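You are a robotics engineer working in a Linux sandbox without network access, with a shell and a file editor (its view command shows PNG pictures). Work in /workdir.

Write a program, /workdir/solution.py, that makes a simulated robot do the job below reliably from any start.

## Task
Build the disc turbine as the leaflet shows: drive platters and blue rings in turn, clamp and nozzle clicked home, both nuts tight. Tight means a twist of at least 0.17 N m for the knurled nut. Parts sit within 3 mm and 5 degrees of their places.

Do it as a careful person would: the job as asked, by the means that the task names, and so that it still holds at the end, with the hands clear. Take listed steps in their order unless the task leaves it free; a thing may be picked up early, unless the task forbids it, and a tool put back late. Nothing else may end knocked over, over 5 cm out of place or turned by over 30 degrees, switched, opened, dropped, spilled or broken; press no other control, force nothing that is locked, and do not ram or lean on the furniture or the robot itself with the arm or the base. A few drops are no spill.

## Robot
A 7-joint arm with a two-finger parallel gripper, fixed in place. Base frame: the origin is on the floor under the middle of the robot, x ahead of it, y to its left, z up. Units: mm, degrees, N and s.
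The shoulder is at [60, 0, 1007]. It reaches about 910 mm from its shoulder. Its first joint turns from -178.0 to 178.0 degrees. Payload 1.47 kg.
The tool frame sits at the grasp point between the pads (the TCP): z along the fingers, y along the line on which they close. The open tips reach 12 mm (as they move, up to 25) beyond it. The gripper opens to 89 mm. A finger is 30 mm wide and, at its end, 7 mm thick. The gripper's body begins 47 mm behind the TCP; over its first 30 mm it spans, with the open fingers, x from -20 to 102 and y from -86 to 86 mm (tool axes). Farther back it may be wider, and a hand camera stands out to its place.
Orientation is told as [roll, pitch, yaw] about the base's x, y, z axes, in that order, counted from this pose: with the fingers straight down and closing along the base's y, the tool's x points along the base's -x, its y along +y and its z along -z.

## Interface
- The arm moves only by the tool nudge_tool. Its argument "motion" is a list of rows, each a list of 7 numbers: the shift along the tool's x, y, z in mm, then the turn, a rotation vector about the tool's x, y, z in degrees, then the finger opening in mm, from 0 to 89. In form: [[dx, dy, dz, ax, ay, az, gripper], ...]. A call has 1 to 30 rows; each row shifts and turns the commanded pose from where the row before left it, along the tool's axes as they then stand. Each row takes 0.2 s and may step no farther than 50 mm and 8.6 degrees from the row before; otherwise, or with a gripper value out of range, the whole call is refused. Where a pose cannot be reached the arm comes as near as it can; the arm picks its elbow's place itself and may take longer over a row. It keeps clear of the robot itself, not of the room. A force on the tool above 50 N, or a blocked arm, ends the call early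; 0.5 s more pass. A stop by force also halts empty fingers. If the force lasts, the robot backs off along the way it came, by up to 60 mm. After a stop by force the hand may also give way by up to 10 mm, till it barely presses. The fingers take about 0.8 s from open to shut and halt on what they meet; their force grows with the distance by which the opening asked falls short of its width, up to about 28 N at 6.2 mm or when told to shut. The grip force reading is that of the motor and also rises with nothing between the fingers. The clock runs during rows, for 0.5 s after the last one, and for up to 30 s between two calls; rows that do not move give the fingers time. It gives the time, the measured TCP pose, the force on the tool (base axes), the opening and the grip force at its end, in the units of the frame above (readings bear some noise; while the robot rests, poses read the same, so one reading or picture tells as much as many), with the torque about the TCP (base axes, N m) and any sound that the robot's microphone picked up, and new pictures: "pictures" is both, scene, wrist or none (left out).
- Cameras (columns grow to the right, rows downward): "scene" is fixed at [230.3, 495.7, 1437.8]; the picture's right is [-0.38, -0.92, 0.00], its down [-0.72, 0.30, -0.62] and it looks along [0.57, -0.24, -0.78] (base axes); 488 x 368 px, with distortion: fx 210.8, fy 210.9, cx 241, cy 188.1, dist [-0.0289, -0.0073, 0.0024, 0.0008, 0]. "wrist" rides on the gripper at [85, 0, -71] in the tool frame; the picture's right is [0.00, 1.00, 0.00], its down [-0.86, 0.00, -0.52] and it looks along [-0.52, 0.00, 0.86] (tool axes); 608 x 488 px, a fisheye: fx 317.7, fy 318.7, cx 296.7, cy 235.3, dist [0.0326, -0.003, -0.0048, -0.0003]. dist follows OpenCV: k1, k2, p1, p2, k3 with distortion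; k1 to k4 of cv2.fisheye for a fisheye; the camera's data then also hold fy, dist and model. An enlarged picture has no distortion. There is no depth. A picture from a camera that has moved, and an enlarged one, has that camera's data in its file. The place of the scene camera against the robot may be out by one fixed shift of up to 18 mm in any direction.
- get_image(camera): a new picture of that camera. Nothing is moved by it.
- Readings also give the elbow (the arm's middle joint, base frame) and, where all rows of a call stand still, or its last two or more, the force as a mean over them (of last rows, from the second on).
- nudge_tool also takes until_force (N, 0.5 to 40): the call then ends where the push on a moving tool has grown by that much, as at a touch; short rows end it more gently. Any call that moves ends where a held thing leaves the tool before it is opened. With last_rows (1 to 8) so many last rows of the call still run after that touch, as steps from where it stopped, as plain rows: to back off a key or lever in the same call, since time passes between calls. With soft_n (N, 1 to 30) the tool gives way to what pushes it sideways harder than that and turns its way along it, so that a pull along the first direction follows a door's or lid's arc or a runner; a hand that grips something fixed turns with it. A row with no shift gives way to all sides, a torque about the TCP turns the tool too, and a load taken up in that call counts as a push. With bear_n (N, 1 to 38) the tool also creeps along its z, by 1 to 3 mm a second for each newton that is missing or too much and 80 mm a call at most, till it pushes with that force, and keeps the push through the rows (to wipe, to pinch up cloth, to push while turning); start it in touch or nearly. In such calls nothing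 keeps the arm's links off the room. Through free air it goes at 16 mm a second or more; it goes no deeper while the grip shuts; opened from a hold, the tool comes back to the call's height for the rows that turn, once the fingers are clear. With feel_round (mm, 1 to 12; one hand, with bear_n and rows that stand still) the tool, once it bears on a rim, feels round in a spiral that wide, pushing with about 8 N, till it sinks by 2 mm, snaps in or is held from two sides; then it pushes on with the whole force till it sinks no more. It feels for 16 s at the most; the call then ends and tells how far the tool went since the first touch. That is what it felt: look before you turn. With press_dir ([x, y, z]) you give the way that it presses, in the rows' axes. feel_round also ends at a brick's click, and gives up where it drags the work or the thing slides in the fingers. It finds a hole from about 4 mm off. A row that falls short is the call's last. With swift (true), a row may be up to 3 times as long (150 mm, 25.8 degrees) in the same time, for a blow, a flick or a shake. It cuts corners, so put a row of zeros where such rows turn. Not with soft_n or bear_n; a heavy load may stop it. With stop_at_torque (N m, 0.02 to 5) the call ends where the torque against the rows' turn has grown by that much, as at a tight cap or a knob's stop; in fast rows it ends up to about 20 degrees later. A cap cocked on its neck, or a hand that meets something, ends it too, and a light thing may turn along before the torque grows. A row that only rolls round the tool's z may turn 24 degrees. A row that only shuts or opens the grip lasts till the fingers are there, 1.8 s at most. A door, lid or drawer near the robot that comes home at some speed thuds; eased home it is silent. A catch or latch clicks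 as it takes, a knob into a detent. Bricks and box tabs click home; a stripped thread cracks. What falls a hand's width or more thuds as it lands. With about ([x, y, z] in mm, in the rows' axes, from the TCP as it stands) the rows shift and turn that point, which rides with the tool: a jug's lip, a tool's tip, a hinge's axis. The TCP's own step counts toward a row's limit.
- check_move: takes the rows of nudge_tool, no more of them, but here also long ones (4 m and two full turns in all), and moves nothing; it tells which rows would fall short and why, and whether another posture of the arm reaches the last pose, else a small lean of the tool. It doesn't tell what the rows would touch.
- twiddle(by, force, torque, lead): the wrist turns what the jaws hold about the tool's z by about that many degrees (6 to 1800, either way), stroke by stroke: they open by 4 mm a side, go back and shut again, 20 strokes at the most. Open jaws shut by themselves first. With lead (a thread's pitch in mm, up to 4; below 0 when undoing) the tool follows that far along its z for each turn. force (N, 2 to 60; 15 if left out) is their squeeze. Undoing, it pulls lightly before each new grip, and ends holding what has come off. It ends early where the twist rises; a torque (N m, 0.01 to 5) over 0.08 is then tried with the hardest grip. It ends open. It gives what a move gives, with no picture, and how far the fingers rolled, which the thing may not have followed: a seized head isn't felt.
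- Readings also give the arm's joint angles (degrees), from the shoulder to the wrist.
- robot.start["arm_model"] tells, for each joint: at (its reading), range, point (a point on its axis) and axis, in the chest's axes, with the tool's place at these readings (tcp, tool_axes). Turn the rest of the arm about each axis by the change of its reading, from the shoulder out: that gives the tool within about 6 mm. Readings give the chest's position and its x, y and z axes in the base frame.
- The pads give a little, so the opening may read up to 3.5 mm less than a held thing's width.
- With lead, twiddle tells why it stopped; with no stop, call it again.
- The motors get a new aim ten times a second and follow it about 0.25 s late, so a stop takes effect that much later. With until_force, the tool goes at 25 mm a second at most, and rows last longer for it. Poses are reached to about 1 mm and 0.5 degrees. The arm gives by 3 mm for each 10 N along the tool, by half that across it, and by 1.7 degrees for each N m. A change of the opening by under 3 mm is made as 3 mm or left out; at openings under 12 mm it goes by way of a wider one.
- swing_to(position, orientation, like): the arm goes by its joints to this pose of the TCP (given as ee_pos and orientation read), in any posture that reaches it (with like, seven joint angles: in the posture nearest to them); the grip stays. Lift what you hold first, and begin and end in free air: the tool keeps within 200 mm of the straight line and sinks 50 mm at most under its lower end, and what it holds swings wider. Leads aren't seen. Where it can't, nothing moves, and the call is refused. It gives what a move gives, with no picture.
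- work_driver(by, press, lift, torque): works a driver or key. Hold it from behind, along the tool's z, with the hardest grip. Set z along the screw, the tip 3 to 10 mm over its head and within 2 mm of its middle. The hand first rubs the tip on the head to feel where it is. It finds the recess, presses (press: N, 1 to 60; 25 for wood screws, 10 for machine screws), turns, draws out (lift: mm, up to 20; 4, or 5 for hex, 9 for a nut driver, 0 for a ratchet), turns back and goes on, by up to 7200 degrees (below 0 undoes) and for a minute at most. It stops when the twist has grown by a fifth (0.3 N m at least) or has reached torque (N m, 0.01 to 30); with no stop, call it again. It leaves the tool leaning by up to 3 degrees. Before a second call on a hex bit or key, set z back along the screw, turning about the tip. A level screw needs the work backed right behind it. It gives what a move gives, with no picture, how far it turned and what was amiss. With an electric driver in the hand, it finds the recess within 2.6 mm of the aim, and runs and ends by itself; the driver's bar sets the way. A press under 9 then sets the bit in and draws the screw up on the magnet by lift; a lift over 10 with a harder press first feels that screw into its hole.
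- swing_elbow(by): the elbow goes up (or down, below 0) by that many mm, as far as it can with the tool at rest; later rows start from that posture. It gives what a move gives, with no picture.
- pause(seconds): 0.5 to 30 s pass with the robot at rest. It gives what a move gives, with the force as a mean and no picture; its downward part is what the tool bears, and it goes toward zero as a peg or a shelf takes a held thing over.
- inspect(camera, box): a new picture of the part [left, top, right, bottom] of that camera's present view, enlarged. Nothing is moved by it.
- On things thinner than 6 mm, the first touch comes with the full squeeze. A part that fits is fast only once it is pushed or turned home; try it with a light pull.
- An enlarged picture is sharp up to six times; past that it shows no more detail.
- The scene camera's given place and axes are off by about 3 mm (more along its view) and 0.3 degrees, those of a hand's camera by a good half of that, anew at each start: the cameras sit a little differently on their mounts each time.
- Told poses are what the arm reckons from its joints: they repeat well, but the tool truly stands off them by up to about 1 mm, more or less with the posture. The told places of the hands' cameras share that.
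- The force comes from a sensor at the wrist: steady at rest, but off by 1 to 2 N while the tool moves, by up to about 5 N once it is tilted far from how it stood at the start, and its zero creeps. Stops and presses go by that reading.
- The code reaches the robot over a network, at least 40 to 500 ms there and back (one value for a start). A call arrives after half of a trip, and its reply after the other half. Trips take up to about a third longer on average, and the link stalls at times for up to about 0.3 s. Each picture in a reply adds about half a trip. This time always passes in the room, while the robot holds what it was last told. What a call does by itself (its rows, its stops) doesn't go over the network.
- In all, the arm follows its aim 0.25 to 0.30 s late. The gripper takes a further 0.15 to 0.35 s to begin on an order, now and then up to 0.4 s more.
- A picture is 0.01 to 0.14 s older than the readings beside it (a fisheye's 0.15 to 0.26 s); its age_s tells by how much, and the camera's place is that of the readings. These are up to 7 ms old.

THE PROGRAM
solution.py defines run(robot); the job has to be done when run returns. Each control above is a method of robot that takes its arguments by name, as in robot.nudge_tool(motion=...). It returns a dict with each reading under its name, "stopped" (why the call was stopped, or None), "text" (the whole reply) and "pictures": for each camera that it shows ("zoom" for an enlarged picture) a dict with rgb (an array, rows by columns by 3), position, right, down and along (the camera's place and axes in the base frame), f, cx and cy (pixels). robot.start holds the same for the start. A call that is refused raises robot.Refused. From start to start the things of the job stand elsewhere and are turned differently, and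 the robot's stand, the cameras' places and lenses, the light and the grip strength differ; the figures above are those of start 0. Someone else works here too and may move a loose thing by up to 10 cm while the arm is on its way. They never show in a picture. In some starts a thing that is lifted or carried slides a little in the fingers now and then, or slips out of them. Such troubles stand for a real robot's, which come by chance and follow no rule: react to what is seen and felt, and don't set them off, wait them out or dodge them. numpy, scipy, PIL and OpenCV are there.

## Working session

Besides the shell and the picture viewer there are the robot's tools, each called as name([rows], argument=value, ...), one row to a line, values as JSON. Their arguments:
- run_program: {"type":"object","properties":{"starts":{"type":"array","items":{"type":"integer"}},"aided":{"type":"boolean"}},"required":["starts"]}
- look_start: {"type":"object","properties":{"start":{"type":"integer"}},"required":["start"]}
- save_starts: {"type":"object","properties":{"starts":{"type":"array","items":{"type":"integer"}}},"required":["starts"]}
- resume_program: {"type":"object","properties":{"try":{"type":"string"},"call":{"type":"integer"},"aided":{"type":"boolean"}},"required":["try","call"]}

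Start 0 reads:
time_s: 0.0
ee_pos: [434.0, -60.3, 1032.9]
orientation: [-0.1, -0.1, -0.1]
wrist_force: [0.0, 0.0, 0.0]
ft_torque: [0.0, 0.0, 0.0]
width: 88.8
grip_force: 0.1
joint angles: [74.2, -51.8, -57.1, 122.3, -41.5, 91.8, -151.0]
elbow: [44.0, -217.0, 1210.9]
chest position: [-0.3, -0.0, 1007.1]
chest axes: [[1.0, 0.0, 0.0], [0.0, 1.0, 0.0], [0.0, 0.0, 1.0]]
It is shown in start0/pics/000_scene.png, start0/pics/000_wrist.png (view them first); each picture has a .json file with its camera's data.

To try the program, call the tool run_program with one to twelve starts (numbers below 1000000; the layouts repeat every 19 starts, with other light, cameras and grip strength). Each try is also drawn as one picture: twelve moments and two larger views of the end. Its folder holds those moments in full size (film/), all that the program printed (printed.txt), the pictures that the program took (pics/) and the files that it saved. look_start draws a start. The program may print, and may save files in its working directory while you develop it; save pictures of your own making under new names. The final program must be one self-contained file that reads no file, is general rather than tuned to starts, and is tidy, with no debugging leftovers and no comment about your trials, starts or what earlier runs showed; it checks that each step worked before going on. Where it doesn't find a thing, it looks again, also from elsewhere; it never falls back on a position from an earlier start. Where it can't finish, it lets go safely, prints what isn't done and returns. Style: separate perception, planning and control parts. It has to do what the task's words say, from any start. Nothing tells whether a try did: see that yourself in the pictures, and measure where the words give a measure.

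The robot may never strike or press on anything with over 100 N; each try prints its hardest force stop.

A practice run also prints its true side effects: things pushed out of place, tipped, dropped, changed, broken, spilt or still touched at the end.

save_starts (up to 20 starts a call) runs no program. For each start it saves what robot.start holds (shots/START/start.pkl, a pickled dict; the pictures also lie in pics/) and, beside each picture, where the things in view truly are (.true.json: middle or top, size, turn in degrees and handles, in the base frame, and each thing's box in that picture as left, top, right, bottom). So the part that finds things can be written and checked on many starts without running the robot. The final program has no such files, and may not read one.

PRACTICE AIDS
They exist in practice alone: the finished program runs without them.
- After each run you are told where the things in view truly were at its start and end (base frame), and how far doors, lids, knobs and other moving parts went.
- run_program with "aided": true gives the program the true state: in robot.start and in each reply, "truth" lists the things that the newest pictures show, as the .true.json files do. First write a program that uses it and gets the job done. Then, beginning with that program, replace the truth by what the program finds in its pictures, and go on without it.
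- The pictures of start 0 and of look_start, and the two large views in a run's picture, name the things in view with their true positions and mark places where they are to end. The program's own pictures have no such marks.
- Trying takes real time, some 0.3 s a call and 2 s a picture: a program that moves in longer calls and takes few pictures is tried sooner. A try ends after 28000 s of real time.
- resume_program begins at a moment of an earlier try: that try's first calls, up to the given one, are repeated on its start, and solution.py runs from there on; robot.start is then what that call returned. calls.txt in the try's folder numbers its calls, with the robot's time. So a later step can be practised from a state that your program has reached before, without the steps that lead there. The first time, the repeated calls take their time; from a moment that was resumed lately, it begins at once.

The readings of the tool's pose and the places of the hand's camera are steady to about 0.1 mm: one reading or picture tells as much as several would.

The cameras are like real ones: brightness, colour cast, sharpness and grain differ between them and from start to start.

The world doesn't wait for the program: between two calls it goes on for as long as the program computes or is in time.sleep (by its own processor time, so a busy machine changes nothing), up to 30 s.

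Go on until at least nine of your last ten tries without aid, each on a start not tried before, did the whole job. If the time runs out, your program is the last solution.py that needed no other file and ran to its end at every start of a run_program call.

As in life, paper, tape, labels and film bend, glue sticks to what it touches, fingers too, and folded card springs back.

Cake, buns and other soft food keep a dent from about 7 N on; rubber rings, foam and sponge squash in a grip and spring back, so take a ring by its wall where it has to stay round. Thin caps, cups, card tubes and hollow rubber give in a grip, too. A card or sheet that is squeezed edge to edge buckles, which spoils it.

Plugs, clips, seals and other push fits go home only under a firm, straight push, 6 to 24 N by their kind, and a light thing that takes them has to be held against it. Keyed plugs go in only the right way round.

```bash
cd /workdir; ls -laR . | head -50; cat start0/pics/*.json; nproc; free -g; python3 -c "import cv2, scipy, numpy; print(cv2.__version__, scipy.__version__, numpy.__version__)"
```

```text
.:
total 16
drwxr-xr-x  4 agent agent 4096 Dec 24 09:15 .
drwxr-xr-x 22 root  root  4096 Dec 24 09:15 ..
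drwxr-xr-x  2 agent agent 4096 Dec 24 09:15 pics
drwxr-xr-x  3 agent agent 4096 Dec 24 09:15 start0

./pics:
total 8
drwxr-xr-x 2 agent agent 4096 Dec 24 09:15 .
drwxr-xr-x 4 agent agent 4096 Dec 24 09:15 ..

./start0:
total 12
drwxr-xr-x 3 agent agent 4096 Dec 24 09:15 .
drwxr-xr-x 4 agent agent 4096 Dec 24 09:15 ..
drwxr-xr-x 2 agent agent 4096 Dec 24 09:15 pics

./start0/pics:
total 728
drwxr-xr-x 2 agent agent   4096 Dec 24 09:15 .
drwxr-xr-x 3 agent agent   4096 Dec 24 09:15 ..
-rw-r--r-- 1 agent agent    275 Jan  1  1970 000_scene.json
-rw-r--r-- 1 agent agent 297235 Jan  1  1970 000_scene.png
-rw-r--r-- 1 agent agent    269 Jan  1  1970 000_wrist.json
-rw-r--r-- 1 agent agent 427290 Jan  1  1970 000_wrist.png
{"position": [230.3, 495.7, 1437.8], "right": [-0.3808, -0.9247, 0.0], "down": [-0.7249, 0.2985, -0.6208], "along": [0.574, -0.2364, -0.7839], "f": 210.8, "cx": 241.0, "cy": 188.1, "fy": 210.9, "dist": [-0.0289, -0.0073, 0.0024, 0.0008, 0], "model": "radial", "age_s": 0.034}{"position": [349.2, -60.0, 1102.9], "right": [0.0015, 1.0, -0.0029], "down": [0.855, 0.0002, 0.5187], "along": [0.5187, -0.0032, -0.855], "f": 317.7, "cx": 296.7, "cy": 235.3, "fy": 318.7, "dist": [0.0326, -0.003, -0.0048, -0.0003], "model": "fisheye", "age_s": 0.219}2
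               total        used        free      shared  buff/cache   available
Mem:               3           0           3           0           0           3
Swap:              0           0           0
4.12.0 1.16.1 2.3.5
```

View /workdir/start0/pics/000_scene.png

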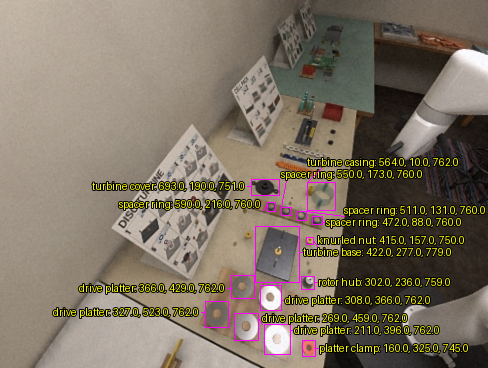

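View /workdir/start0/pics/000_wrist.png

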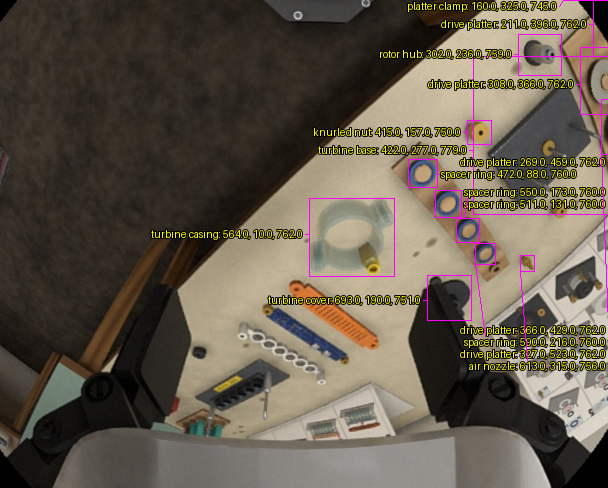

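save_starts(starts=[0,1,2,3,4,5,6,7,8,9,10,11,12,13,14,15,16,17,18])

```text
shots/0: start.pkl, pics/000_scene.true.json, pics/000_wrist.true.json
shots/1: start.pkl, pics/000_scene.true.json, pics/000_wrist.true.json
shots/2: start.pkl, pics/000_scene.true.json, pics/000_wrist.true.json
shots/3: start.pkl, pics/000_scene.true.json, pics/000_wrist.true.json
shots/4: start.pkl, pics/000_scene.true.json, pics/000_wrist.true.json
shots/5: start.pkl, pics/000_scene.true.json, pics/000_wrist.true.json
shots/6: start.pkl, pics/000_scene.true.json, pics/000_wrist.true.json
shots/7: start.pkl, pics/000_scene.true.json, pics/000_wrist.true.json
shots/8: start.pkl, pics/000_scene.true.json, pics/000_wrist.true.json
shots/9: start.pkl, pics/000_scene.true.json, pics/000_wrist.true.json
shots/10: start.pkl, pics/000_scene.true.json, pics/000_wrist.true.json
shots/11: start.pkl, pics/000_scene.true.json, pics/000_wrist.true.json
shots/12: start.pkl, pics/000_scene.true.json, pics/000_wrist.true.json
shots/13: start.pkl, pics/000_scene.true.json, pics/000_wrist.true.json
shots/14: start.pkl, pics/000_scene.true.json, pics/000_wrist.true.json
shots/15: start.pkl, pics/000_scene.true.json, pics/000_wrist.true.json
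shots/16: start.pkl, pics/000_scene.true.json, pics/000_wrist.true.json
shots/17: start.pkl, pics/000_scene.true.json, pics/000_wrist.true.json
shots/18: start.pkl, pics/000_scene.true.json, pics/000_wrist.true.json
```

look_start(start=1)

```text
time_s: 0.0
ee_pos: [202.3, 480.2, 1003.3]
orientation: [0.0, 0.0, 0.0]
wrist_force: [0.0, 0.0, 0.0]
ft_torque: [0.0, 0.0, 0.0]
width: 88.8
grip_force: 0.1
joint angles: [73.3, 4.8, 0.2, 105.3, -0.1, 70.0, -106.5]
elbow: [81.9, 73.9, 1294.8]
chest position: [0.0, -0.0, 1007.3]
chest axes: [[1.0, 0.0, 0.0], [0.0, 1.0, 0.0], [0.0, 0.0, 1.0]]
pictures: runs/002_start1/pics/000_scene.png, runs/002_start1/pics/000_wrist.png
```

```bash
cd /workdir; cat shots/0/pics/000_scene.true.json; echo; cat shots/0/pics/000_wrist.true.json; echo; python3 -c "
import pickle
d=pickle.load(open('shots/0/start.pkl','rb'))
for k,v in d.items():
    if k=='pictures':
        for c,p in v.items(): print(c,{a:(b if a!='rgb' else b.shape) for a,b in p.items()})
    else: print(k,v)
"
```

```text
{"time_s": 0.0, "things": [{"name": "turbine base", "centre": [422.0, 277.0, 779.0], "size": [160.0, 110.0, 79.0], "yaw": 137.0, "tilt": 0, "foot_top_z": [740.0, 819.0], "box": [255, 226, 299, 282]}, {"name": "rotor hub", "centre": [302.0, 236.0, 759.0], "size": [34.0, 34.0, 38.0], "yaw": 17.0, "tilt": 0, "foot_top_z": [740.0, 778.0], "box": [301, 276, 314, 289]}, {"name": "drive platter", "centre": [211.0, 396.0, 762.0], "size": [65.0, 65.0, 2.0], "yaw": -42.0, "tilt": 0, "foot_top_z": [761.0, 763.0], "box": [264, 324, 290, 354]}, {"name": "spacer ring", "centre": [472.0, 88.0, 760.0], "size": [34.0, 34.0, 4.0], "yaw": -43.0, "tilt": 0, "foot_top_z": [758.0, 762.0], "box": [312, 216, 322, 224]}, {"name": "drive platter", "centre": [308.0, 366.0, 762.0], "size":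 [65.0, 65.0, 2.0], "yaw": -42.0, "tilt": 0, "foot_top_z": [761.0, 763.0], "box": [260, 285, 281, 310]}, {"name": "spacer ring", "centre": [511.0, 131.0, 760.0], "size": [34.0, 34.0, 4.0], "yaw": -43.0, "tilt": 0, "foot_top_z": [758.0, 762.0], "box": [297, 211, 306, 220]}, {"name": "drive platter", "centre": [269.0, 459.0, 762.0], "size": [65.0, 65.0, 2.0], "yaw": -42.0, "tilt": 0, "foot_top_z": [761.0, 763.0], "box": [234, 313, 258, 340]}, {"name": "spacer ring", "centre": [550.0, 173.0, 760.0], "size": [34.0, 34.0, 4.0], "yaw": -43.0, "tilt": 0, "foot_top_z": [758.0, 762.0], "box": [281, 207, 291, 215]}, {"name": "drive platter", "centre": [366.0, 429.0, 762.0], "size": [65.0, 65.0, 2.0], "yaw": -42.0, "tilt": 0, "foot_top_z": [761.0, 763.0], "box": [231, 275, 254, 298]}, {"name": "spacer ring", "centre": [590.0, 216.0, 760.0], "size": [34.0, 34.0, 4.0], "yaw": -43.0, "tilt": 0, "foot_top_z": [758.0, 762.0], "box": [267, 202, 275, 211]}, {"name": "drive platter", "centre": [327.0, 523.0, 762.0], "size": [65.0, 65.0, 2.0], "yaw": -42.0, "tilt": 0, "foot_top_z": [761.0, 763.0], "box": [205, 301, 228, 327]}, {"name": "turbine casing", "centre": [564.0, 10.0, 762.0], "size": [122.0, 99.0, 45.0], "yaw": 130.0, "tilt": 0, "foot_top_z": [740.0, 785.0], "box": [307, 182, 335, 210]}, {"name": "turbine cover", "centre": [693.0, 190.0, 751.0], "size": [124.0, 80.0, 22.0], "yaw": -138.0, "tilt": 0, "foot_top_z": [740.0, 762.0], "box": [251, 179, 279, 195]}, {"name": "platter clamp", "centre": [160.0, 325.0, 745.0], "size": [33.0, 33.0, 9.0], "yaw": 163.0, "tilt": 0, "foot_top_z": [740.0, 749.0], "box": [302, 340, 315, 356]}, {"name": "air nozzle", "centre": [613.0, 315.0, 756.0], "size": [16.0, 14.0, 32.0], "yaw": 18.0, "tilt": 0, "foot_top_z": [740.0, 772.0]}, {"name": "knurled nut",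 "centre": [415.0, 157.0, 750.0], "size": [23.0, 23.0, 21.0], "yaw": 125.0, "tilt": 0, "foot_top_z": [740.0, 761.0], "box": [306, 237, 313, 244]}]}
{"time_s": 0.0, "things": [{"name": "turbine base", "centre": [422.0, 277.0, 779.0], "size": [160.0, 110.0, 79.0], "yaw": 137.0, "tilt": 0, "foot_top_z": [740.0, 819.0], "box": [473, 56, 610, 214]}, {"name": "rotor hub", "centre": [302.0, 236.0, 759.0], "size": [34.0, 34.0, 38.0], "yaw": 17.0, "tilt": 0, "foot_top_z": [740.0, 778.0], "box": [518, 34, 561, 75]}, {"name": "drive platter", "centre": [211.0, 396.0, 762.0], "size": [65.0, 65.0, 2.0], "yaw": -42.0, "tilt": 0, "foot_top_z": [761.0, 763.0], "box": [593, -11, 637, 56]}, {"name": "spacer ring", "centre": [472.0, 88.0, 760.0], "size": [34.0, 34.0, 4.0], "yaw": -43.0, "tilt": 0, "foot_top_z": [758.0, 762.0], "box": [408, 159, 437, 187]}, {"name": "drive platter", "centre": [308.0, 366.0, 762.0], "size": [65.0, 65.0, 2.0], "yaw": -42.0, "tilt": 0, "foot_top_z": [761.0, 763.0], "box": [580, 47, 627, 114]}, {"name": "spacer ring", "centre": [511.0, 131.0, 760.0], "size": [34.0, 34.0, 4.0], "yaw": -43.0, "tilt": 0, "foot_top_z": [758.0, 762.0], "box": [435, 190, 461, 217]}, {"name": "drive platter", "centre": [269.0, 459.0, 762.0], "size": [65.0, 65.0, 2.0], "yaw": -42.0, "tilt": 0, "foot_top_z": [761.0, 763.0], "box": [617, 42, 650, 100]}, {"name": "spacer ring", "centre": [550.0, 173.0, 760.0], "size": [34.0, 34.0, 4.0], "yaw": -43.0, "tilt": 0, "foot_top_z": [758.0, 762.0], "box": [456, 218, 479, 242]}, {"name": "drive platter", "centre": [366.0, 429.0, 762.0], "size": [65.0, 65.0, 2.0], "yaw": -42.0, "tilt": 0, "foot_top_z": [761.0, 763.0], "box": [601, 99, 637, 154]}, {"name": "spacer ring", "centre": [590.0, 216.0, 760.0], "size": [34.0, 34.0, 4.0], "yaw": -43.0, "tilt":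 0, "foot_top_z": [758.0, 762.0], "box": [475, 243, 495, 264]}, {"name": "drive platter", "centre": [327.0, 523.0, 762.0], "size": [65.0, 65.0, 2.0], "yaw": -42.0, "tilt": 0, "foot_top_z": [761.0, 763.0], "box": [633, 89, 658, 139]}, {"name": "turbine casing", "centre": [564.0, 10.0, 762.0], "size": [122.0, 99.0, 45.0], "yaw": 130.0, "tilt": 0, "foot_top_z": [740.0, 785.0], "box": [309, 198, 394, 276]}, {"name": "turbine cover", "centre": [693.0, 190.0, 751.0], "size": [124.0, 80.0, 22.0], "yaw": -138.0, "tilt": 0, "foot_top_z": [740.0, 762.0], "box": [427, 275, 471, 320]}, {"name": "platter clamp", "centre": [160.0, 325.0, 745.0], "size": [33.0, 33.0, 9.0], "yaw": 163.0, "tilt": 0, "foot_top_z": [740.0, 749.0], "box": [563, -49, 607, 0]}, {"name": "air nozzle", "centre": [613.0, 315.0, 756.0], "size": [16.0, 14.0, 32.0], "yaw": 18.0, "tilt": 0, "foot_top_z": [740.0, 772.0], "box": [520, 255, 534, 271]}, {"name": "knurled nut", "centre": [415.0, 157.0, 750.0], "size": [23.0, 23.0, 21.0], "yaw": 125.0, "tilt": 0, "foot_top_z": [740.0, 761.0], "box": [467, 120, 491, 144]}]}
stopped None
text time_s: 0.0
ee_pos: [434.0, -60.3, 1032.9]
orientation: [-0.1, -0.1, -0.1]
wrist_force: [0.0, 0.0, 0.0]
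ft_torque: [0.0, 0.0, 0.0]
width: 88.8
grip_force: 0.1
joint angles: [74.2, -51.8, -57.1, 122.3, -41.5, 91.8, -151.0]
elbow: [44.0, -217.0, 1210.9]
chest position: [-0.3, -0.0, 1007.1]
chest axes: [[1.0, 0.0, 0.0], [0.0, 1.0, 0.0], [0.0, 0.0, 1.0]]
time_s 0.0
ee_pos [434.0, -60.3, 1032.9]
orientation [-0.1, -0.1, -0.1]
wrist_force [0.0, 0.0, 0.0]
ft_torque [0.0, 0.0, 0.0]
width 88.8
grip_force 0.1
joint angles [74.2, -51.8, -57.1, 122.3, -41.5, 91.8, -151.0]
elbow [44.0, -217.0, 1210.9]
chest position [-0.3, -0.0, 1007.1]
chest axes [[1.0, 0.0, 0.0], [0.0, 1.0, 0.0], [0.0, 0.0, 1.0]]
scene {'position': array([ 230.3,  495.7, 1437.8]), 'right': array([-0.3808, -0.9247,  0.    ]), 'down': array([-0.7249,  0.2985, -0.6208]), 'along': array([ 0.574 , -0.2364, -0.7839]), 'f': 210.8, 'cx': 241.0, 'cy': 188.1, 'fy': 210.9, 'dist': array([-0.0289, -0.0073,  0.0024,  0.0008,  0.    ]), 'model': 'radial', 'age_s': 0.034, 'rgb': (368, 488, 3)}
wrist {'position': array([ 349.2,  -60. , 1102.9]), 'right': array([ 0.0015,  1.    , -0.0029]), 'down': array([8.550e-01, 2.000e-04, 5.187e-01]), 'along': array([ 0.5187, -0.0032, -0.855 ]), 'f': 317.7, 'cx': 296.7, 'cy': 235.3, 'fy': 318.7, 'dist': array([ 0.0326, -0.003 , -0.0048, -0.0003]), 'model': 'fisheye', 'age_s': 0.219, 'rgb': (488, 608, 3)}
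arm_model {'at': [74.18, -51.81, -57.05, 122.25, -41.45, 91.77, -151.01], 'range': [[-175.0, 175.0], [-116.0, 118.0], [-175.0, 175.0], [-3.0, 181.0], [-175.0, 175.0], [-95.0, 178.0], [-175.0, 175.0]], 'point': [[60.0, 0.0, 0.0], [60.0, 0.0, 0.0], [-2.8, -221.6, 181.2], [44.4, -216.6, 203.6], [367.1, -96.6, 272.6], [367.1, -96.6, 272.6], [433.8, -60.0, 175.7]], 'axis': [[0.0, 0.0, 1.0], [-0.9621, 0.2726, 0.0], [-0.2143, -0.7562, 0.6183], [-0.3819, 0.6475, 0.6595], [0.8747, 0.4837, 0.0316], [-0.4838, 0.8752, -0.0029], [0.002, -0.0022, -1.0]], 'slides': [False, False, False, False, False, False, False], 'tcp': [434.1, -60.3, 25.9], 'tool_axes': [[-1.0, 0.001, -0.002], [0.001, 1.0, -0.0022], [0.002, -0.0022, -1.0]]}
```

View /workdir/runs/002_start1/pics/000_scene.png

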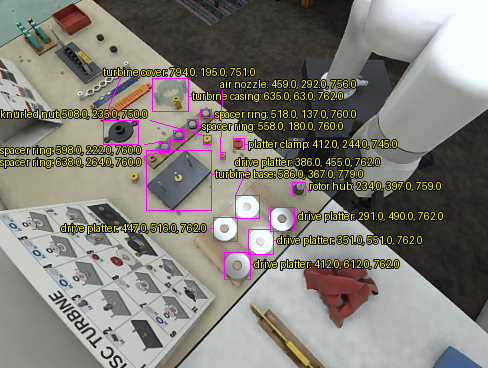

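View /workdir/runs/002_start1/pics/000_wrist.png

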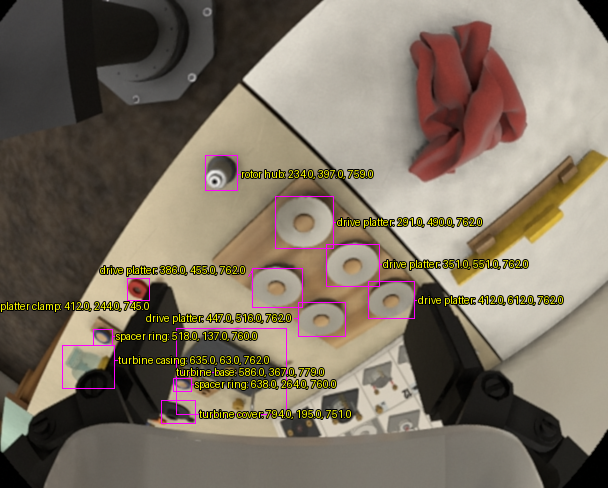

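```bash
cd /workdir; cat > tab.py <<'E'
import json,pickle,numpy as np
for s in range(19):
    d=pickle.load(open(f'shots/{s}/start.pkl','rb'))
    t=json.load(open(f'shots/{s}/pics/000_scene.true.json'))['things']
    p=d['pictures']['scene']
    print('==',s,d['ee_pos'],d['orientation'],d['joint angles'],d['chest position'],p['position'],p['along'],p['f'],p['rgb'].shape, d['pictures']['wrist']['f'], d['pictures']['wrist']['rgb'].shape)
    for x in t:
        if x['name'] in('drive platter','spacer ring'): continue
        print('   ',x['name'],x['centre'],x['size'],x['yaw'],x['tilt'],x['foot_top_z'], {k:v for k,v in x.items() if k not in('name','centre','size','yaw','tilt','foot_top_z','box')})
    for n in ('drive platter','spacer ring'):
        print('   ',n,[x['centre'] for x in t if x['name']==n],[x['size'] for x in t if x['name']==n][:1])
E
python3 tab.py
python3 -c "
from PIL import Image
W=Image.new('RGB',(488*4,368*5))
import pickle
for s in range(19):
    d=pickle.load(open(f'shots/{s}/start.pkl','rb'))
    W.paste(Image.fromarray(d['pictures']['scene']['rgb']),(488*(s%4),368*(s//4)))
W.save('pics/allscene.png')
"
```

```text
== 0 [434.0, -60.3, 1032.9] [-0.1, -0.1, -0.1] [74.2, -51.8, -57.1, 122.3, -41.5, 91.8, -151.0] [-0.3, -0.0, 1007.1] [ 230.3  495.7 1437.8] [ 0.574  -0.2364 -0.7839] 210.8 (368, 488, 3) 317.7 (488, 608, 3)
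    turbine base [422.0, 277.0, 779.0] [160.0, 110.0, 79.0] 137.0 0 [740.0, 819.0] {}
    rotor hub [302.0, 236.0, 759.0] [34.0, 34.0, 38.0] 17.0 0 [740.0, 778.0] {}
    turbine casing [564.0, 10.0, 762.0] [122.0, 99.0, 45.0] 130.0 0 [740.0, 785.0] {}
    turbine cover [693.0, 190.0, 751.0] [124.0, 80.0, 22.0] -138.0 0 [740.0, 762.0] {}
    platter clamp [160.0, 325.0, 745.0] [33.0, 33.0, 9.0] 163.0 0 [740.0, 749.0] {}
    air nozzle [613.0, 315.0, 756.0] [16.0, 14.0, 32.0] 18.0 0 [740.0, 772.0] {}
    knurled nut [415.0, 157.0, 750.0] [23.0, 23.0, 21.0] 125.0 0 [740.0, 761.0] {}
    drive platter [[211.0, 396.0, 762.0], [308.0, 366.0, 762.0], [269.0, 459.0, 762.0], [366.0, 429.0, 762.0], [327.0, 523.0, 762.0]] [[65.0, 65.0, 2.0]]
    spacer ring [[472.0, 88.0, 760.0], [511.0, 131.0, 760.0], [550.0, 173.0, 760.0], [590.0, 216.0, 760.0]] [[34.0, 34.0, 4.0]]
== 1 [202.3, 480.2, 1003.3] [0.0, 0.0, 0.0] [73.3, 4.8, 0.2, 105.3, -0.1, 70.0, -106.5] [0.0, -0.0, 1007.3] [ 400.   643.6 1435.1] [ 1.000e-04 -3.534e-01 -9.355e-01] 249.2 (368, 488, 3) 317.7 (488, 608, 3)
    turbine base [586.0, 367.0, 779.0] [160.0, 110.0, 79.0] 49.0 0 [740.0, 819.0] {}
    rotor hub [234.0, 397.0, 759.0] [34.0, 34.0, 38.0] -80.0 0 [740.0, 778.0] {}
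    turbine casing [635.0, 63.0, 762.0] [122.0, 99.0, 45.0] -149.0 0 [740.0, 785.0] {}
    turbine cover [794.0, 195.0, 751.0] [124.0, 80.0, 22.0] 38.0 0 [740.0, 762.0] {}
    platter clamp [412.0, 244.0, 745.0] [33.0, 33.0, 9.0] 79.0 0 [740.0, 749.0] {}
    air nozzle [459.0, 292.0, 756.0] [16.0, 14.0, 32.0] -71.0 0 [740.0, 772.0] {}
    knurled nut [508.0, 235.0, 750.0] [23.0, 23.0, 21.0] 133.0 0 [740.0, 761.0] {}
    drive platter [[291.0, 490.0, 762.0], [386.0, 455.0, 762.0], [351.0, 551.0, 762.0], [447.0, 516.0, 762.0], [412.0, 612.0, 762.0]] [[65.0, 65.0, 2.0]]
    spacer ring [[518.0, 137.0, 760.0], [558.0, 180.0, 760.0], [598.0, 222.0, 760.0], [638.0, 264.0, 760.0]] [[34.0, 34.0, 4.0]]
== 2 [286.5, 442.6, 999.0] [0.0, 0.0, 0.0] [62.6, 4.1, 0.3, 106.7, 0.0, 69.1, -117.1] [-0.1, -0.0, 1006.8] [  60.7 -639.8 1441.6] [ 0.5961  0.5646 -0.5709] 235.1 (368, 488, 3) 317.7 (488, 608, 3)
    turbine base [465.0, 284.0, 779.0] [160.0, 110.0, 79.0] -53.0 0 [740.0, 819.0] {}
    rotor hub [234.0, 310.0, 759.0] [34.0, 34.0, 38.0] -70.0 0 [740.0, 778.0] {}
    turbine casing [606.0, 40.0, 762.0] [122.0, 99.0, 45.0] 144.0 0 [740.0, 785.0] {}
    turbine cover [740.0, 227.0, 751.0] [124.0, 80.0, 22.0] 53.0 0 [740.0, 762.0] {}
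    platter clamp [424.0, 168.0, 745.0] [33.0, 33.0, 9.0] 143.0 0 [740.0, 749.0] {}
    air nozzle [340.0, 283.0, 756.0] [16.0, 14.0, 32.0] -135.0 0 [740.0, 772.0] {}
    knurled nut [557.0, 405.0, 750.0] [23.0, 23.0, 21.0] -108.0 0 [740.0, 761.0] {}
    knurled nut [554.0, 475.0, 750.0] [23.0, 23.0, 21.0] -91.0 0 [740.0, 761.0] {}
    platter holder [371.0, 470.0, 753.0] [170.0, 250.0, 26.0] -44.0 0 [740.0, 766.0] {}
    drive platter [[278.0, 440.0, 762.0], [374.0, 407.0, 762.0], [338.0, 502.0, 762.0], [434.0, 469.0, 762.0], [398.0, 564.0, 762.0]] [[65.0, 65.0, 2.0]]
    spacer ring [[499.0, 120.0, 760.0], [540.0, 161.0, 760.0]] [[34.0, 34.0, 4.0]]
== 3 [474.1, 12.1, 1031.7] [0.1, 0.1, -0.2] [85.5, -40.5, -63.4, 116.9, -35.6, 85.1, -147.5] [0.2, 0.1, 1007.2] [ 398.3  494.3 1434.9] [-0.0939 -0.3201 -0.9427] 218.2 (368, 488, 3) 317.7 (488, 608, 3)
    turbine base [500.0, 368.0, 779.0] [160.0, 110.0, 79.0] -45.0 0 [740.0, 819.0] {}
    rotor hub [132.0, 406.0, 759.0] [34.0, 34.0, 38.0] -44.0 0 [740.0, 778.0] {}
    turbine casing [588.0, 85.0, 762.0] [122.0, 99.0, 45.0] -122.0 0 [740.0, 785.0] {}
    turbine cover [715.0, 185.0, 751.0] [124.0, 80.0, 22.0] 32.0 0 [740.0, 762.0] {}
    platter clamp [338.0, 305.0, 745.0] [33.0, 33.0, 9.0] -27.0 0 [740.0, 749.0] {}
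    air nozzle [678.0, 316.0, 756.0] [16.0, 14.0, 32.0] 104.0 0 [740.0, 772.0] {}
    knurled nut [507.0, 529.0, 750.0] [23.0, 23.0, 21.0] -112.0 0 [740.0, 761.0] {}
    drive platter [[194.0, 454.0, 762.0], [289.0, 420.0, 762.0], [255.0, 515.0, 762.0], [350.0, 481.0, 762.0], [315.0, 576.0, 762.0]] [[65.0, 65.0, 2.0]]
    spacer ring [[468.0, 136.0, 760.0], [507.0, 179.0, 760.0], [547.0, 221.0, 760.0], [587.0, 264.0, 760.0]] [[34.0, 34.0, 4.0]]
== 4 [214.6, 485.0, 1099.0] [0.0, 0.0, -0.1] [71.7, 6.6, 0.7, 87.2, -0.1, 86.1, -107.5] [0.1, 0.1, 1007.1] [ 222.5  638.5 1278.2] [ 0.1423 -0.6388 -0.7561] 220.9 (368, 488, 3) 317.7 (488, 608, 3)
    turbine base [524.0, 336.0, 779.0] [160.0, 110.0, 79.0] -55.0 0 [740.0, 819.0] {}
    rotor hub [383.0, 229.0, 759.0] [34.0, 34.0, 38.0] 50.0 0 [740.0, 778.0] {}
    turbine casing [590.0, 48.0, 762.0] [122.0, 99.0, 45.0] -122.0 0 [740.0, 785.0] {}
    turbine cover [700.0, 140.0, 751.0] [124.0, 80.0, 22.0] -53.0 0 [740.0, 762.0] {}
    platter clamp [454.0, 572.0, 745.0] [33.0, 33.0, 9.0] -104.0 0 [740.0, 749.0] {}
    air nozzle [480.0, 190.0, 756.0] [16.0, 14.0, 32.0] 159.0 0 [740.0, 772.0] {}
    knurled nut [444.0, 245.0, 750.0] [23.0, 23.0, 21.0] -19.0 0 [740.0, 761.0] {}
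    drive platter [[229.0, 416.0, 762.0], [323.0, 378.0, 762.0], [292.0, 475.0, 762.0], [386.0, 437.0, 762.0], [354.0, 534.0, 762.0]] [[65.0, 65.0, 2.0]]
    spacer ring [[522.0, 126.0, 760.0], [561.0, 169.0, 760.0], [600.0, 212.0, 760.0], [639.0, 255.0, 760.0]] [[34.0, 34.0, 4.0]]
== 5 [415.9, 138.4, 1036.3] [0.0, 0.0, 0.0] [78.3, -29.4, -46.0, 123.6, -21.1, 78.6, -139.4] [-0.0, 0.1, 1006.9] [ 406.1  494.9 1435.7] [ 0.3407 -0.2841 -0.8962] 249.7 (368, 488, 3) 317.7 (488, 608, 3)
    turbine base [467.0, 249.0, 779.0] [160.0, 110.0, 79.0] -45.0 0 [740.0, 819.0] {}
    rotor hub [413.0, 137.0, 759.0] [34.0, 34.0, 38.0] 133.0 0 [740.0, 778.0] {}
    turbine casing [607.0, 27.0, 762.0] [122.0, 99.0, 45.0] 47.0 0 [740.0, 785.0] {}
    turbine cover [802.0, 177.0, 751.0] [124.0, 80.0, 22.0] 77.0 0 [740.0, 762.0] {}
    platter clamp [555.0, -75.0, 745.0] [33.0, 33.0, 9.0] -45.0 0 [740.0, 749.0] {}
    air nozzle [564.0, 368.0, 756.0] [16.0, 14.0, 32.0] 81.0 0 [740.0, 772.0] {}
    knurled nut [407.0, 565.0, 750.0] [23.0, 23.0, 21.0] -46.0 0 [740.0, 761.0] {}
    drive platter [[216.0, 338.0, 762.0], [310.0, 300.0, 762.0], [279.0, 397.0, 762.0], [373.0, 358.0, 762.0], [342.0, 455.0, 762.0]] [[65.0, 65.0, 2.0]]
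    spacer ring [[499.0, 49.0, 760.0], [540.0, 90.0, 760.0], [581.0, 131.0, 760.0], [622.0, 172.0, 760.0]] [[34.0, 34.0, 4.0]]
== 6 [357.9, 318.8, 995.5] [-0.1, 0.0, 0.0] [45.0, -7.3, 1.8, 120.2, 0.2, 67.2, -133.3] [-0.1, 0.1, 1007.1] [ 223.2 -485.9 1281.2] [ 0.1792  0.7857 -0.592 ] 269.5 (368, 488, 3) 317.7 (488, 608, 3)
    turbine base [408.0, 395.0, 779.0] [160.0, 110.0, 79.0] -50.0 0 [740.0, 819.0] {}
    rotor hub [358.0, 297.0, 759.0] [34.0, 34.0, 38.0] 142.0 0 [740.0, 778.0] {}
    turbine casing [500.0, 109.0, 762.0] [122.0, 99.0, 45.0] -138.0 0 [740.0, 785.0] {}
    turbine cover [659.0, 244.0, 751.0] [124.0, 80.0, 22.0] -19.0 0 [740.0, 762.0] {}
    platter clamp [484.0, 460.0, 745.0] [33.0, 33.0, 9.0] 19.0 0 [740.0, 749.0] {}
    air nozzle [431.0, 544.0, 756.0] [16.0, 14.0, 32.0] 8.0 0 [740.0, 772.0] {}
    knurled nut [419.0, 692.0, 750.0] [23.0, 23.0, 21.0] -76.0 0 [740.0, 761.0] {}
    drive platter [[132.0, 477.0, 762.0], [227.0, 442.0, 762.0], [193.0, 537.0, 762.0], [288.0, 502.0, 762.0], [254.0, 598.0, 762.0]] [[65.0, 65.0, 2.0]]
    spacer ring [[361.0, 121.0, 760.0], [403.0, 161.0, 760.0], [445.0, 201.0, 760.0], [487.0, 241.0, 760.0]] [[34.0, 34.0, 4.0]]
== 7 [408.4, 218.3, 1055.7] [0.0, -0.1, 0.0] [54.3, -14.2, -19.5, 116.3, -4.9, 77.1, -143.6] [0.1, 0.0, 1007.1] [  62.4  498.9 1278.8] [ 0.6856 -0.0588 -0.7256] 229.2 (368, 488, 3) 317.7 (488, 608, 3)
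    turbine base [465.0, 347.0, 779.0] [160.0, 110.0, 79.0] -26.0 0 [740.0, 819.0] {}
    rotor hub [350.0, 591.0, 759.0] [34.0, 34.0, 38.0] 170.0 0 [740.0, 778.0] {}
    turbine casing [513.0, 25.0, 762.0] [122.0, 99.0, 45.0] -52.0 0 [740.0, 785.0] {}
    turbine cover [631.0, 141.0, 751.0] [124.0, 80.0, 22.0] 136.0 0 [740.0, 762.0] {}
    platter clamp [386.0, 204.0, 745.0] [33.0, 33.0, 9.0] -165.0 0 [740.0, 749.0] {}
    air nozzle [586.0, 81.0, 756.0] [16.0, 14.0, 32.0] 122.0 0 [740.0, 772.0] {}
    knurled nut [273.0, 260.0, 750.0] [23.0, 23.0, 21.0] 53.0 0 [740.0, 761.0] {}
    drive platter [[164.0, 392.0, 762.0], [261.0, 364.0, 762.0], [220.0, 457.0, 762.0], [318.0, 428.0, 762.0], [277.0, 521.0, 762.0]] [[65.0, 65.0, 2.0]]
    spacer ring [[428.0, 119.0, 760.0], [469.0, 161.0, 760.0], [510.0, 202.0, 760.0], [551.0, 243.0, 760.0]] [[34.0, 34.0, 4.0]]
== 8 [406.7, -222.2, 1104.2] [0.0, -0.1, 0.0] [-41.3, -12.8, 7.5, 107.8, 1.7, 84.8, 145.8] [-0.1, 0.1, 1007.1] [ 216.5  637.1 1439.8] [-0.1968 -0.7172 -0.6685] 256.0 (368, 488, 3) 317.7 (488, 608, 3)
    turbine base [531.0, -139.0, 779.0] [160.0, 110.0, 79.0] -83.0 0 [740.0, 819.0] {}
    rotor hub [276.0, -117.0, 759.0] [34.0, 34.0, 38.0] -56.0 0 [740.0, 778.0] {}
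    turbine casing [424.0, -379.0, 762.0] [122.0, 99.0, 45.0] 172.0 0 [740.0, 785.0] {}
    turbine cover [589.0, -405.0, 751.0] [124.0, 80.0, 22.0] -31.0 0 [740.0, 762.0] {}
    platter clamp [323.0, -209.0, 745.0] [33.0, 33.0, 9.0] 71.0 0 [740.0, 749.0] {}
    air nozzle [385.0, -76.0, 756.0] [16.0, 14.0, 32.0] 38.0 0 [740.0, 772.0] {}
    knurled nut [341.0, -111.0, 750.0] [23.0, 23.0, 21.0] -133.0 0 [740.0, 761.0] {}
    drive platter [[366.0, 110.0, 762.0], [417.0, 22.0, 762.0], [451.0, 118.0, 762.0], [502.0, 30.0, 762.0], [537.0, 126.0, 762.0]] [[65.0, 65.0, 2.0]]
    spacer ring [[360.0, -272.0, 760.0], [418.0, -273.0, 760.0], [476.0, -273.0, 760.0], [534.0, -274.0, 760.0]] [[34.0, 34.0, 4.0]]
== 9 [389.6, 35.5, 1082.3] [0.0, 0.0, 0.0] [75.1, -47.7, -43.8, 122.5, -30.9, 95.1, -140.7] [-0.1, -0.2, 1007.1] [  61.7  642.6 1280.3] [ 0.6492 -0.4114 -0.6397] 219.3 (368, 488, 3) 317.7 (488, 608, 3)
    turbine base [346.0, 337.0, 779.0] [160.0, 110.0, 79.0] 148.0 0 [740.0, 819.0] {}
    rotor hub [406.0, 522.0, 759.0] [34.0, 34.0, 38.0] 43.0 0 [740.0, 778.0] {}
    turbine casing [509.0, 81.0, 762.0] [122.0, 99.0, 45.0] 77.0 0 [740.0, 785.0] {}
    turbine cover [703.0, 286.0, 751.0] [124.0, 80.0, 22.0] 111.0 0 [740.0, 762.0] {}
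    platter clamp [316.0, 178.0, 745.0] [33.0, 33.0, 9.0] 117.0 0 [740.0, 749.0] {}
    air nozzle [437.0, 443.0, 756.0] [16.0, 14.0, 32.0] 44.0 0 [740.0, 772.0] {}
    knurled nut [513.0, 375.0, 750.0] [23.0, 23.0, 21.0] 65.0 0 [740.0, 761.0] {}
    drive platter [[105.0, 445.0, 762.0], [199.0, 407.0, 762.0], [168.0, 504.0, 762.0], [262.0, 466.0, 762.0], [231.0, 562.0, 762.0]] [[65.0, 65.0, 2.0]]
    spacer ring [[392.0, 153.0, 760.0], [433.0, 194.0, 760.0], [474.0, 234.0, 760.0], [515.0, 275.0, 760.0]] [[34.0, 34.0, 4.0]]
== 10 [114.0, 381.6, 1094.5] [0.0, 0.0, 0.0] [81.9, -17.8, 0.0, 114.1, 0.0, 83.7, -98.0] [0.0, -0.1, 1007.1] [ 395.6 -636.5 1440.8] [-0.2443  0.7494 -0.6154] 240.8 (368, 488, 3) 317.7 (488, 608, 3)
    turbine base [429.0, 245.0, 779.0] [160.0, 110.0, 79.0] -53.0 0 [740.0, 819.0] {}
    rotor hub [621.0, 330.0, 759.0] [34.0, 34.0, 38.0] 143.0 0 [740.0, 778.0] {}
    turbine casing [574.0, -5.0, 762.0] [122.0, 99.0, 45.0] -142.0 0 [740.0, 785.0] {}
    turbine cover [684.0, 144.0, 751.0] [124.0, 80.0, 22.0] 25.0 0 [740.0, 762.0] {}
    platter clamp [289.0, 209.0, 745.0] [33.0, 33.0, 9.0] 27.0 0 [740.0, 749.0] {}
    knurled nut [384.0, 588.0, 750.0] [23.0, 23.0, 21.0] -36.0 0 [740.0, 761.0] {}
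    knurled nut [489.0, 411.0, 750.0] [23.0, 23.0, 21.0] 65.0 0 [740.0, 761.0] {}
    drive platter [[167.0, 347.0, 762.0], [264.0, 320.0, 762.0], [223.0, 412.0, 762.0], [321.0, 385.0, 762.0], [279.0, 477.0, 762.0]] [[65.0, 65.0, 2.0]]
    spacer ring [[463.0, 84.0, 760.0], [504.0, 125.0, 760.0], [545.0, 166.0, 760.0], [586.0, 207.0, 760.0]] [[34.0, 34.0, 4.0]]
== 11 [434.4, 309.7, 1009.7] [-0.1, 0.0, 0.1] [36.7, 1.8, 3.0, 107.7, -0.2, 70.6, -140.4] [-0.1, 0.1, 1006.9] [ 223.6 -489.9 1437.4] [ 0.1963  0.5621 -0.8034] 218.5 (368, 488, 3) 317.7 (488, 608, 3)
    turbine base [506.0, 239.0, 779.0] [160.0, 110.0, 79.0] -50.0 0 [740.0, 819.0] {}
    rotor hub [190.0, 287.0, 759.0] [34.0, 34.0, 38.0] -56.0 0 [740.0, 778.0] {}
    turbine casing [558.0, -67.0, 762.0] [122.0, 99.0, 45.0] 100.0 0 [740.0, 785.0] {}
    turbine cover [747.0, 136.0, 751.0] [124.0, 80.0, 22.0] 161.0 0 [740.0, 762.0] {}
    platter clamp [641.0, 6.0, 745.0] [33.0, 33.0, 9.0] 49.0 0 [740.0, 749.0] {}
    air nozzle [391.0, 211.0, 756.0] [16.0, 14.0, 32.0] 93.0 0 [740.0, 772.0] {}
    knurled nut [657.0, 296.0, 750.0] [23.0, 23.0, 21.0] 113.0 0 [740.0, 761.0] {}
    drive platter [[237.0, 364.0, 762.0], [330.0, 324.0, 762.0], [302.0, 421.0, 762.0], [395.0, 381.0, 762.0], [366.0, 478.0, 762.0]] [[65.0, 65.0, 2.0]]
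    spacer ring [[499.0, 49.0, 760.0], [540.0, 90.0, 760.0], [581.0, 131.0, 760.0], [622.0, 172.0, 760.0]] [[34.0, 34.0, 4.0]]
== 12 [139.1, 439.7, 1101.8] [0.0, 0.0, 0.0] [79.2, -5.8, 0.6, 101.2, 0.0, 84.6, -100.3] [0.0, 0.1, 1006.9] [ 403.8 -634.8 1443.1] [ 0.216   0.8453 -0.4887] 246.9 (368, 488, 3) 317.7 (488, 608, 3)
    turbine base [460.0, 361.0, 779.0] [160.0, 110.0, 79.0] -45.0 0 [740.0, 819.0] {}
    rotor hub [506.0, 521.0, 759.0] [34.0, 34.0, 38.0] -131.0 0 [740.0, 778.0] {}
    turbine casing [600.0, 118.0, 762.0] [122.0, 99.0, 45.0] -122.0 0 [740.0, 785.0] {}
    turbine cover [712.0, 224.0, 751.0] [124.0, 80.0, 22.0] -79.0 0 [740.0, 762.0] {}
    platter clamp [162.0, 367.0, 745.0] [33.0, 33.0, 9.0] -54.0 0 [740.0, 749.0] {}
    air nozzle [426.0, 243.0, 756.0] [16.0, 14.0, 32.0] -167.0 0 [740.0, 772.0] {}
    knurled nut [373.0, 633.0, 750.0] [23.0, 23.0, 21.0] 32.0 0 [740.0, 761.0] {}
    knurled nut [564.0, 489.0, 750.0] [23.0, 23.0, 21.0] 173.0 0 [740.0, 761.0] {}
    platter holder [290.0, 477.0, 753.0] [170.0, 250.0, 26.0] -38.0 0 [740.0, 766.0] {}
    drive platter [[202.0, 437.0, 762.0], [301.0, 415.0, 762.0], [254.0, 505.0, 762.0], [353.0, 484.0, 762.0], [306.0, 574.0, 762.0]] [[65.0, 65.0, 2.0]]
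    spacer ring [[546.0, 231.0, 760.0], [589.0, 270.0, 760.0]] [[34.0, 34.0, 4.0]]
== 13 [187.2, 419.1, 1104.6] [-0.1, 0.0, 0.0] [72.2, -7.4, 0.8, 102.4, 0.1, 85.0, -107.0] [-0.1, 0.1, 1007.0] [  54.3 -633.9 1285.2] [ 0.2416  0.8964 -0.3715] 263.8 (368, 488, 3) 317.7 (488, 608, 3)
    turbine base [529.0, 261.0, 779.0] [160.0, 110.0, 79.0] 145.0 0 [740.0, 819.0] {}
    rotor hub [264.0, 235.0, 759.0] [34.0, 34.0, 38.0] -85.0 0 [740.0, 778.0] {}
    turbine casing [624.0, -19.0, 762.0] [122.0, 99.0, 45.0] -132.0 0 [740.0, 785.0] {}
    turbine cover [797.0, 145.0, 751.0] [124.0, 80.0, 22.0] -49.0 0 [740.0, 762.0] {}
    platter clamp [387.0, 200.0, 745.0] [33.0, 33.0, 9.0] -162.0 0 [740.0, 749.0] {}
    air nozzle [747.0, 291.0, 756.0] [16.0, 14.0, 32.0] -159.0 0 [740.0, 772.0] {}
    knurled nut [684.0, 365.0, 750.0] [23.0, 23.0, 21.0] 92.0 0 [740.0, 761.0] {}
    knurled nut [600.0, 342.0, 750.0] [23.0, 23.0, 21.0] 10.0 0 [740.0, 761.0] {}
    drive platter [[296.0, 379.0, 762.0], [394.0, 351.0, 762.0], [353.0, 444.0, 762.0], [451.0, 416.0, 762.0], [410.0, 509.0, 762.0]] [[65.0, 65.0, 2.0]]
    spacer ring [[524.0, 70.0, 760.0], [566.0, 109.0, 760.0], [651.0, 188.0, 760.0]] [[34.0, 34.0, 4.0]]
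== 14 [448.6, -35.0, 1075.1] [0.1, -0.1, 0.0] [76.9, -44.2, -55.9, 114.3, -35.3, 93.4, -152.3] [-0.0, 0.1, 1007.0] [ 226.6  640.8 1437.9] [ 0.3688 -0.5125 -0.7755] 220.0 (368, 488, 3) 317.7 (488, 608, 3)
    turbine base [472.0, 348.0, 779.0] [160.0, 110.0, 79.0] -43.0 0 [740.0, 819.0] {}
    rotor hub [297.0, 225.0, 759.0] [34.0, 34.0, 38.0] -159.0 0 [740.0, 778.0] {}
    turbine casing [535.0, 49.0, 762.0] [122.0, 99.0, 45.0] -47.0 0 [740.0, 785.0] {}
    turbine cover [639.0, 151.0, 751.0] [124.0, 80.0, 22.0] 110.0 0 [740.0, 762.0] {}
    platter clamp [344.0, 181.0, 745.0] [33.0, 33.0, 9.0] 135.0 0 [740.0, 749.0] {}
    air nozzle [320.0, 292.0, 756.0] [16.0, 14.0, 32.0] -153.0 0 [740.0, 772.0] {}
    knurled nut [518.0, 453.0, 750.0] [23.0, 23.0, 21.0] 93.0 0 [740.0, 761.0] {}
    drive platter [[223.0, 445.0, 762.0], [323.0, 427.0, 762.0], [273.0, 515.0, 762.0], [373.0, 498.0, 762.0], [322.0, 586.0, 762.0]] [[65.0, 65.0, 2.0]]
    spacer ring [[428.0, 119.0, 760.0], [469.0, 161.0, 760.0], [510.0, 202.0, 760.0], [551.0, 243.0, 760.0]] [[34.0, 34.0, 4.0]]
== 15 [279.5, 390.2, 1030.5] [0.0, 0.0, 0.1] [59.3, -6.0, 1.2, 113.1, 0.1, 72.9, -119.5] [-0.1, -0.0, 1007.3] [ 399.6 -485.4 1281.3] [-0.0264  0.811  -0.5844] 255.3 (368, 488, 3) 317.7 (488, 608, 3)
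    turbine base [620.0, 188.0, 779.0] [160.0, 110.0, 79.0] -74.0 0 [740.0, 819.0] {}
    rotor hub [508.0, 154.0, 759.0] [34.0, 34.0, 38.0] 0.0 0 [740.0, 778.0] {}
    turbine casing [456.0, -95.0, 762.0] [122.0, 99.0, 45.0] 146.0 0 [740.0, 785.0] {}
    turbine cover [708.0, -107.0, 751.0] [124.0, 80.0, 22.0] -104.0 0 [740.0, 762.0] {}
    platter clamp [748.0, 18.0, 745.0] [33.0, 33.0, 9.0] 169.0 0 [740.0, 749.0] {}
    air nozzle [498.0, 232.0, 756.0] [16.0, 14.0, 32.0] 133.0 0 [740.0, 772.0] {}
    knurled nut [434.0, 171.0, 750.0] [23.0, 23.0, 21.0] 163.0 0 [740.0, 761.0] {}
    drive platter [[498.0, 428.0, 762.0], [540.0, 336.0, 762.0], [584.0, 428.0, 762.0], [626.0, 335.0, 762.0], [670.0, 427.0, 762.0]] [[65.0, 65.0, 2.0]]
    spacer ring [[437.0, 32.0, 760.0], [495.0, 32.0, 760.0], [553.0, 32.0, 760.0], [611.0, 32.0, 760.0]] [[34.0, 34.0, 4.0]]
== 16 [243.6, 378.9, 1010.8] [0.0, 0.0, 0.0] [64.2, -10.7, 0.0, 121.1, 0.0, 69.6, -115.8] [-0.0, 0.1, 1007.0] [ 405.6 -634.  1285.8] [ 0.3111  0.8882 -0.3382] 245.9 (368, 488, 3) 317.7 (488, 608, 3)
    turbine base [417.0, 197.0, 779.0] [160.0, 110.0, 79.0] 52.0 0 [740.0, 819.0] {}
    rotor hub [457.0, 519.0, 759.0] [34.0, 34.0, 38.0] -96.0 0 [740.0, 778.0] {}
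    turbine casing [576.0, 9.0, 762.0] [122.0, 99.0, 45.0] 37.0 0 [740.0, 785.0] {}
    turbine cover [718.0, 78.0, 751.0] [124.0, 80.0, 22.0] -37.0 0 [740.0, 762.0] {}
    platter clamp [617.0, 332.0, 745.0] [33.0, 33.0, 9.0] -123.0 0 [740.0, 749.0] {}
    air nozzle [561.0, 406.0, 756.0] [16.0, 14.0, 32.0] -134.0 0 [740.0, 772.0] {}
    knurled nut [501.0, 398.0, 750.0] [23.0, 23.0, 21.0] -62.0 0 [740.0, 761.0] {}
    drive platter [[194.0, 328.0, 762.0], [290.0, 293.0, 762.0], [255.0, 388.0, 762.0], [351.0, 353.0, 762.0], [316.0, 449.0, 762.0]] [[65.0, 65.0, 2.0]]
    spacer ring [[497.0, 119.0, 760.0], [542.0, 156.0, 760.0], [586.0, 192.0, 760.0], [631.0, 229.0, 760.0]] [[34.0, 34.0, 4.0]]
== 17 [376.6, -107.7, 1065.3] [0.0, 0.0, 0.0] [-82.6, -44.5, 43.2, 125.3, 28.7, 90.3, 131.4] [0.0, 0.0, 1007.1] [ 222.4  489.1 1277.7] [ 0.1315 -0.6023 -0.7874] 208.0 (368, 488, 3) 317.7 (488, 608, 3)
    turbine base [527.0, 218.0, 779.0] [160.0, 110.0, 79.0] -47.0 0 [740.0, 819.0] {}
    rotor hub [453.0, 86.0, 759.0] [34.0, 34.0, 38.0] -125.0 0 [740.0, 778.0] {}
    turbine casing [655.0, -79.0, 762.0] [122.0, 99.0, 45.0] -129.0 0 [740.0, 785.0] {}
    turbine cover [765.0, 83.0, 751.0] [124.0, 80.0, 22.0] 142.0 0 [740.0, 762.0] {}
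    platter clamp [712.0, 16.0, 745.0] [33.0, 33.0, 9.0] 37.0 0 [740.0, 749.0] {}
    air nozzle [708.0, 222.0, 756.0] [16.0, 14.0, 32.0] 108.0 0 [740.0, 772.0] {}
    knurled nut [643.0, 260.0, 750.0] [23.0, 23.0, 21.0] -55.0 0 [740.0, 761.0] {}
    drive platter [[333.0, 359.0, 762.0], [429.0, 327.0, 762.0], [393.0, 422.0, 762.0], [489.0, 389.0, 762.0], [452.0, 484.0, 762.0]] [[65.0, 65.0, 2.0]]
    spacer ring [[534.0, 13.0, 760.0], [575.0, 54.0, 760.0], [616.0, 95.0, 760.0], [657.0, 136.0, 760.0]] [[34.0, 34.0, 4.0]]
== 18 [399.0, -28.9, 1096.3] [0.0, 0.0, 0.0] [-90.9, -57.8, 47.1, 117.0, 40.1, 105.7, 131.8] [0.1, 0.0, 1007.1] [  64.5  645.5 1282.3] [ 0.8071 -0.2521 -0.5338] 215.2 (368, 488, 3) 317.7 (488, 608, 3)
    turbine base [486.0, 401.0, 779.0] [160.0, 110.0, 79.0] -52.0 0 [740.0, 819.0] {}
    rotor hub [490.0, 139.0, 759.0] [34.0, 34.0, 38.0] -42.0 0 [740.0, 778.0] {}
    turbine casing [625.0, 124.0, 762.0] [122.0, 99.0, 45.0] -60.0 0 [740.0, 785.0] {}
    turbine cover [761.0, 285.0, 751.0] [124.0, 80.0, 22.0] -139.0 0 [740.0, 762.0] {}
    platter clamp [402.0, 188.0, 745.0] [33.0, 33.0, 9.0] -154.0 0 [740.0, 749.0] {}
    air nozzle [444.0, 298.0, 756.0] [16.0, 14.0, 32.0] 28.0 0 [740.0, 772.0] {}
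    knurled nut [400.0, 286.0, 750.0] [23.0, 23.0, 21.0] -66.0 0 [740.0, 761.0] {}
    drive platter [[237.0, 492.0, 762.0], [331.0, 455.0, 762.0], [299.0, 552.0, 762.0], [393.0, 515.0, 762.0], [361.0, 611.0, 762.0]] [[65.0, 65.0, 2.0]]
    spacer ring [[551.0, 231.0, 760.0], [587.0, 276.0, 760.0], [624.0, 321.0, 760.0], [660.0, 366.0, 760.0]] [[34.0, 34.0, 4.0]]
```

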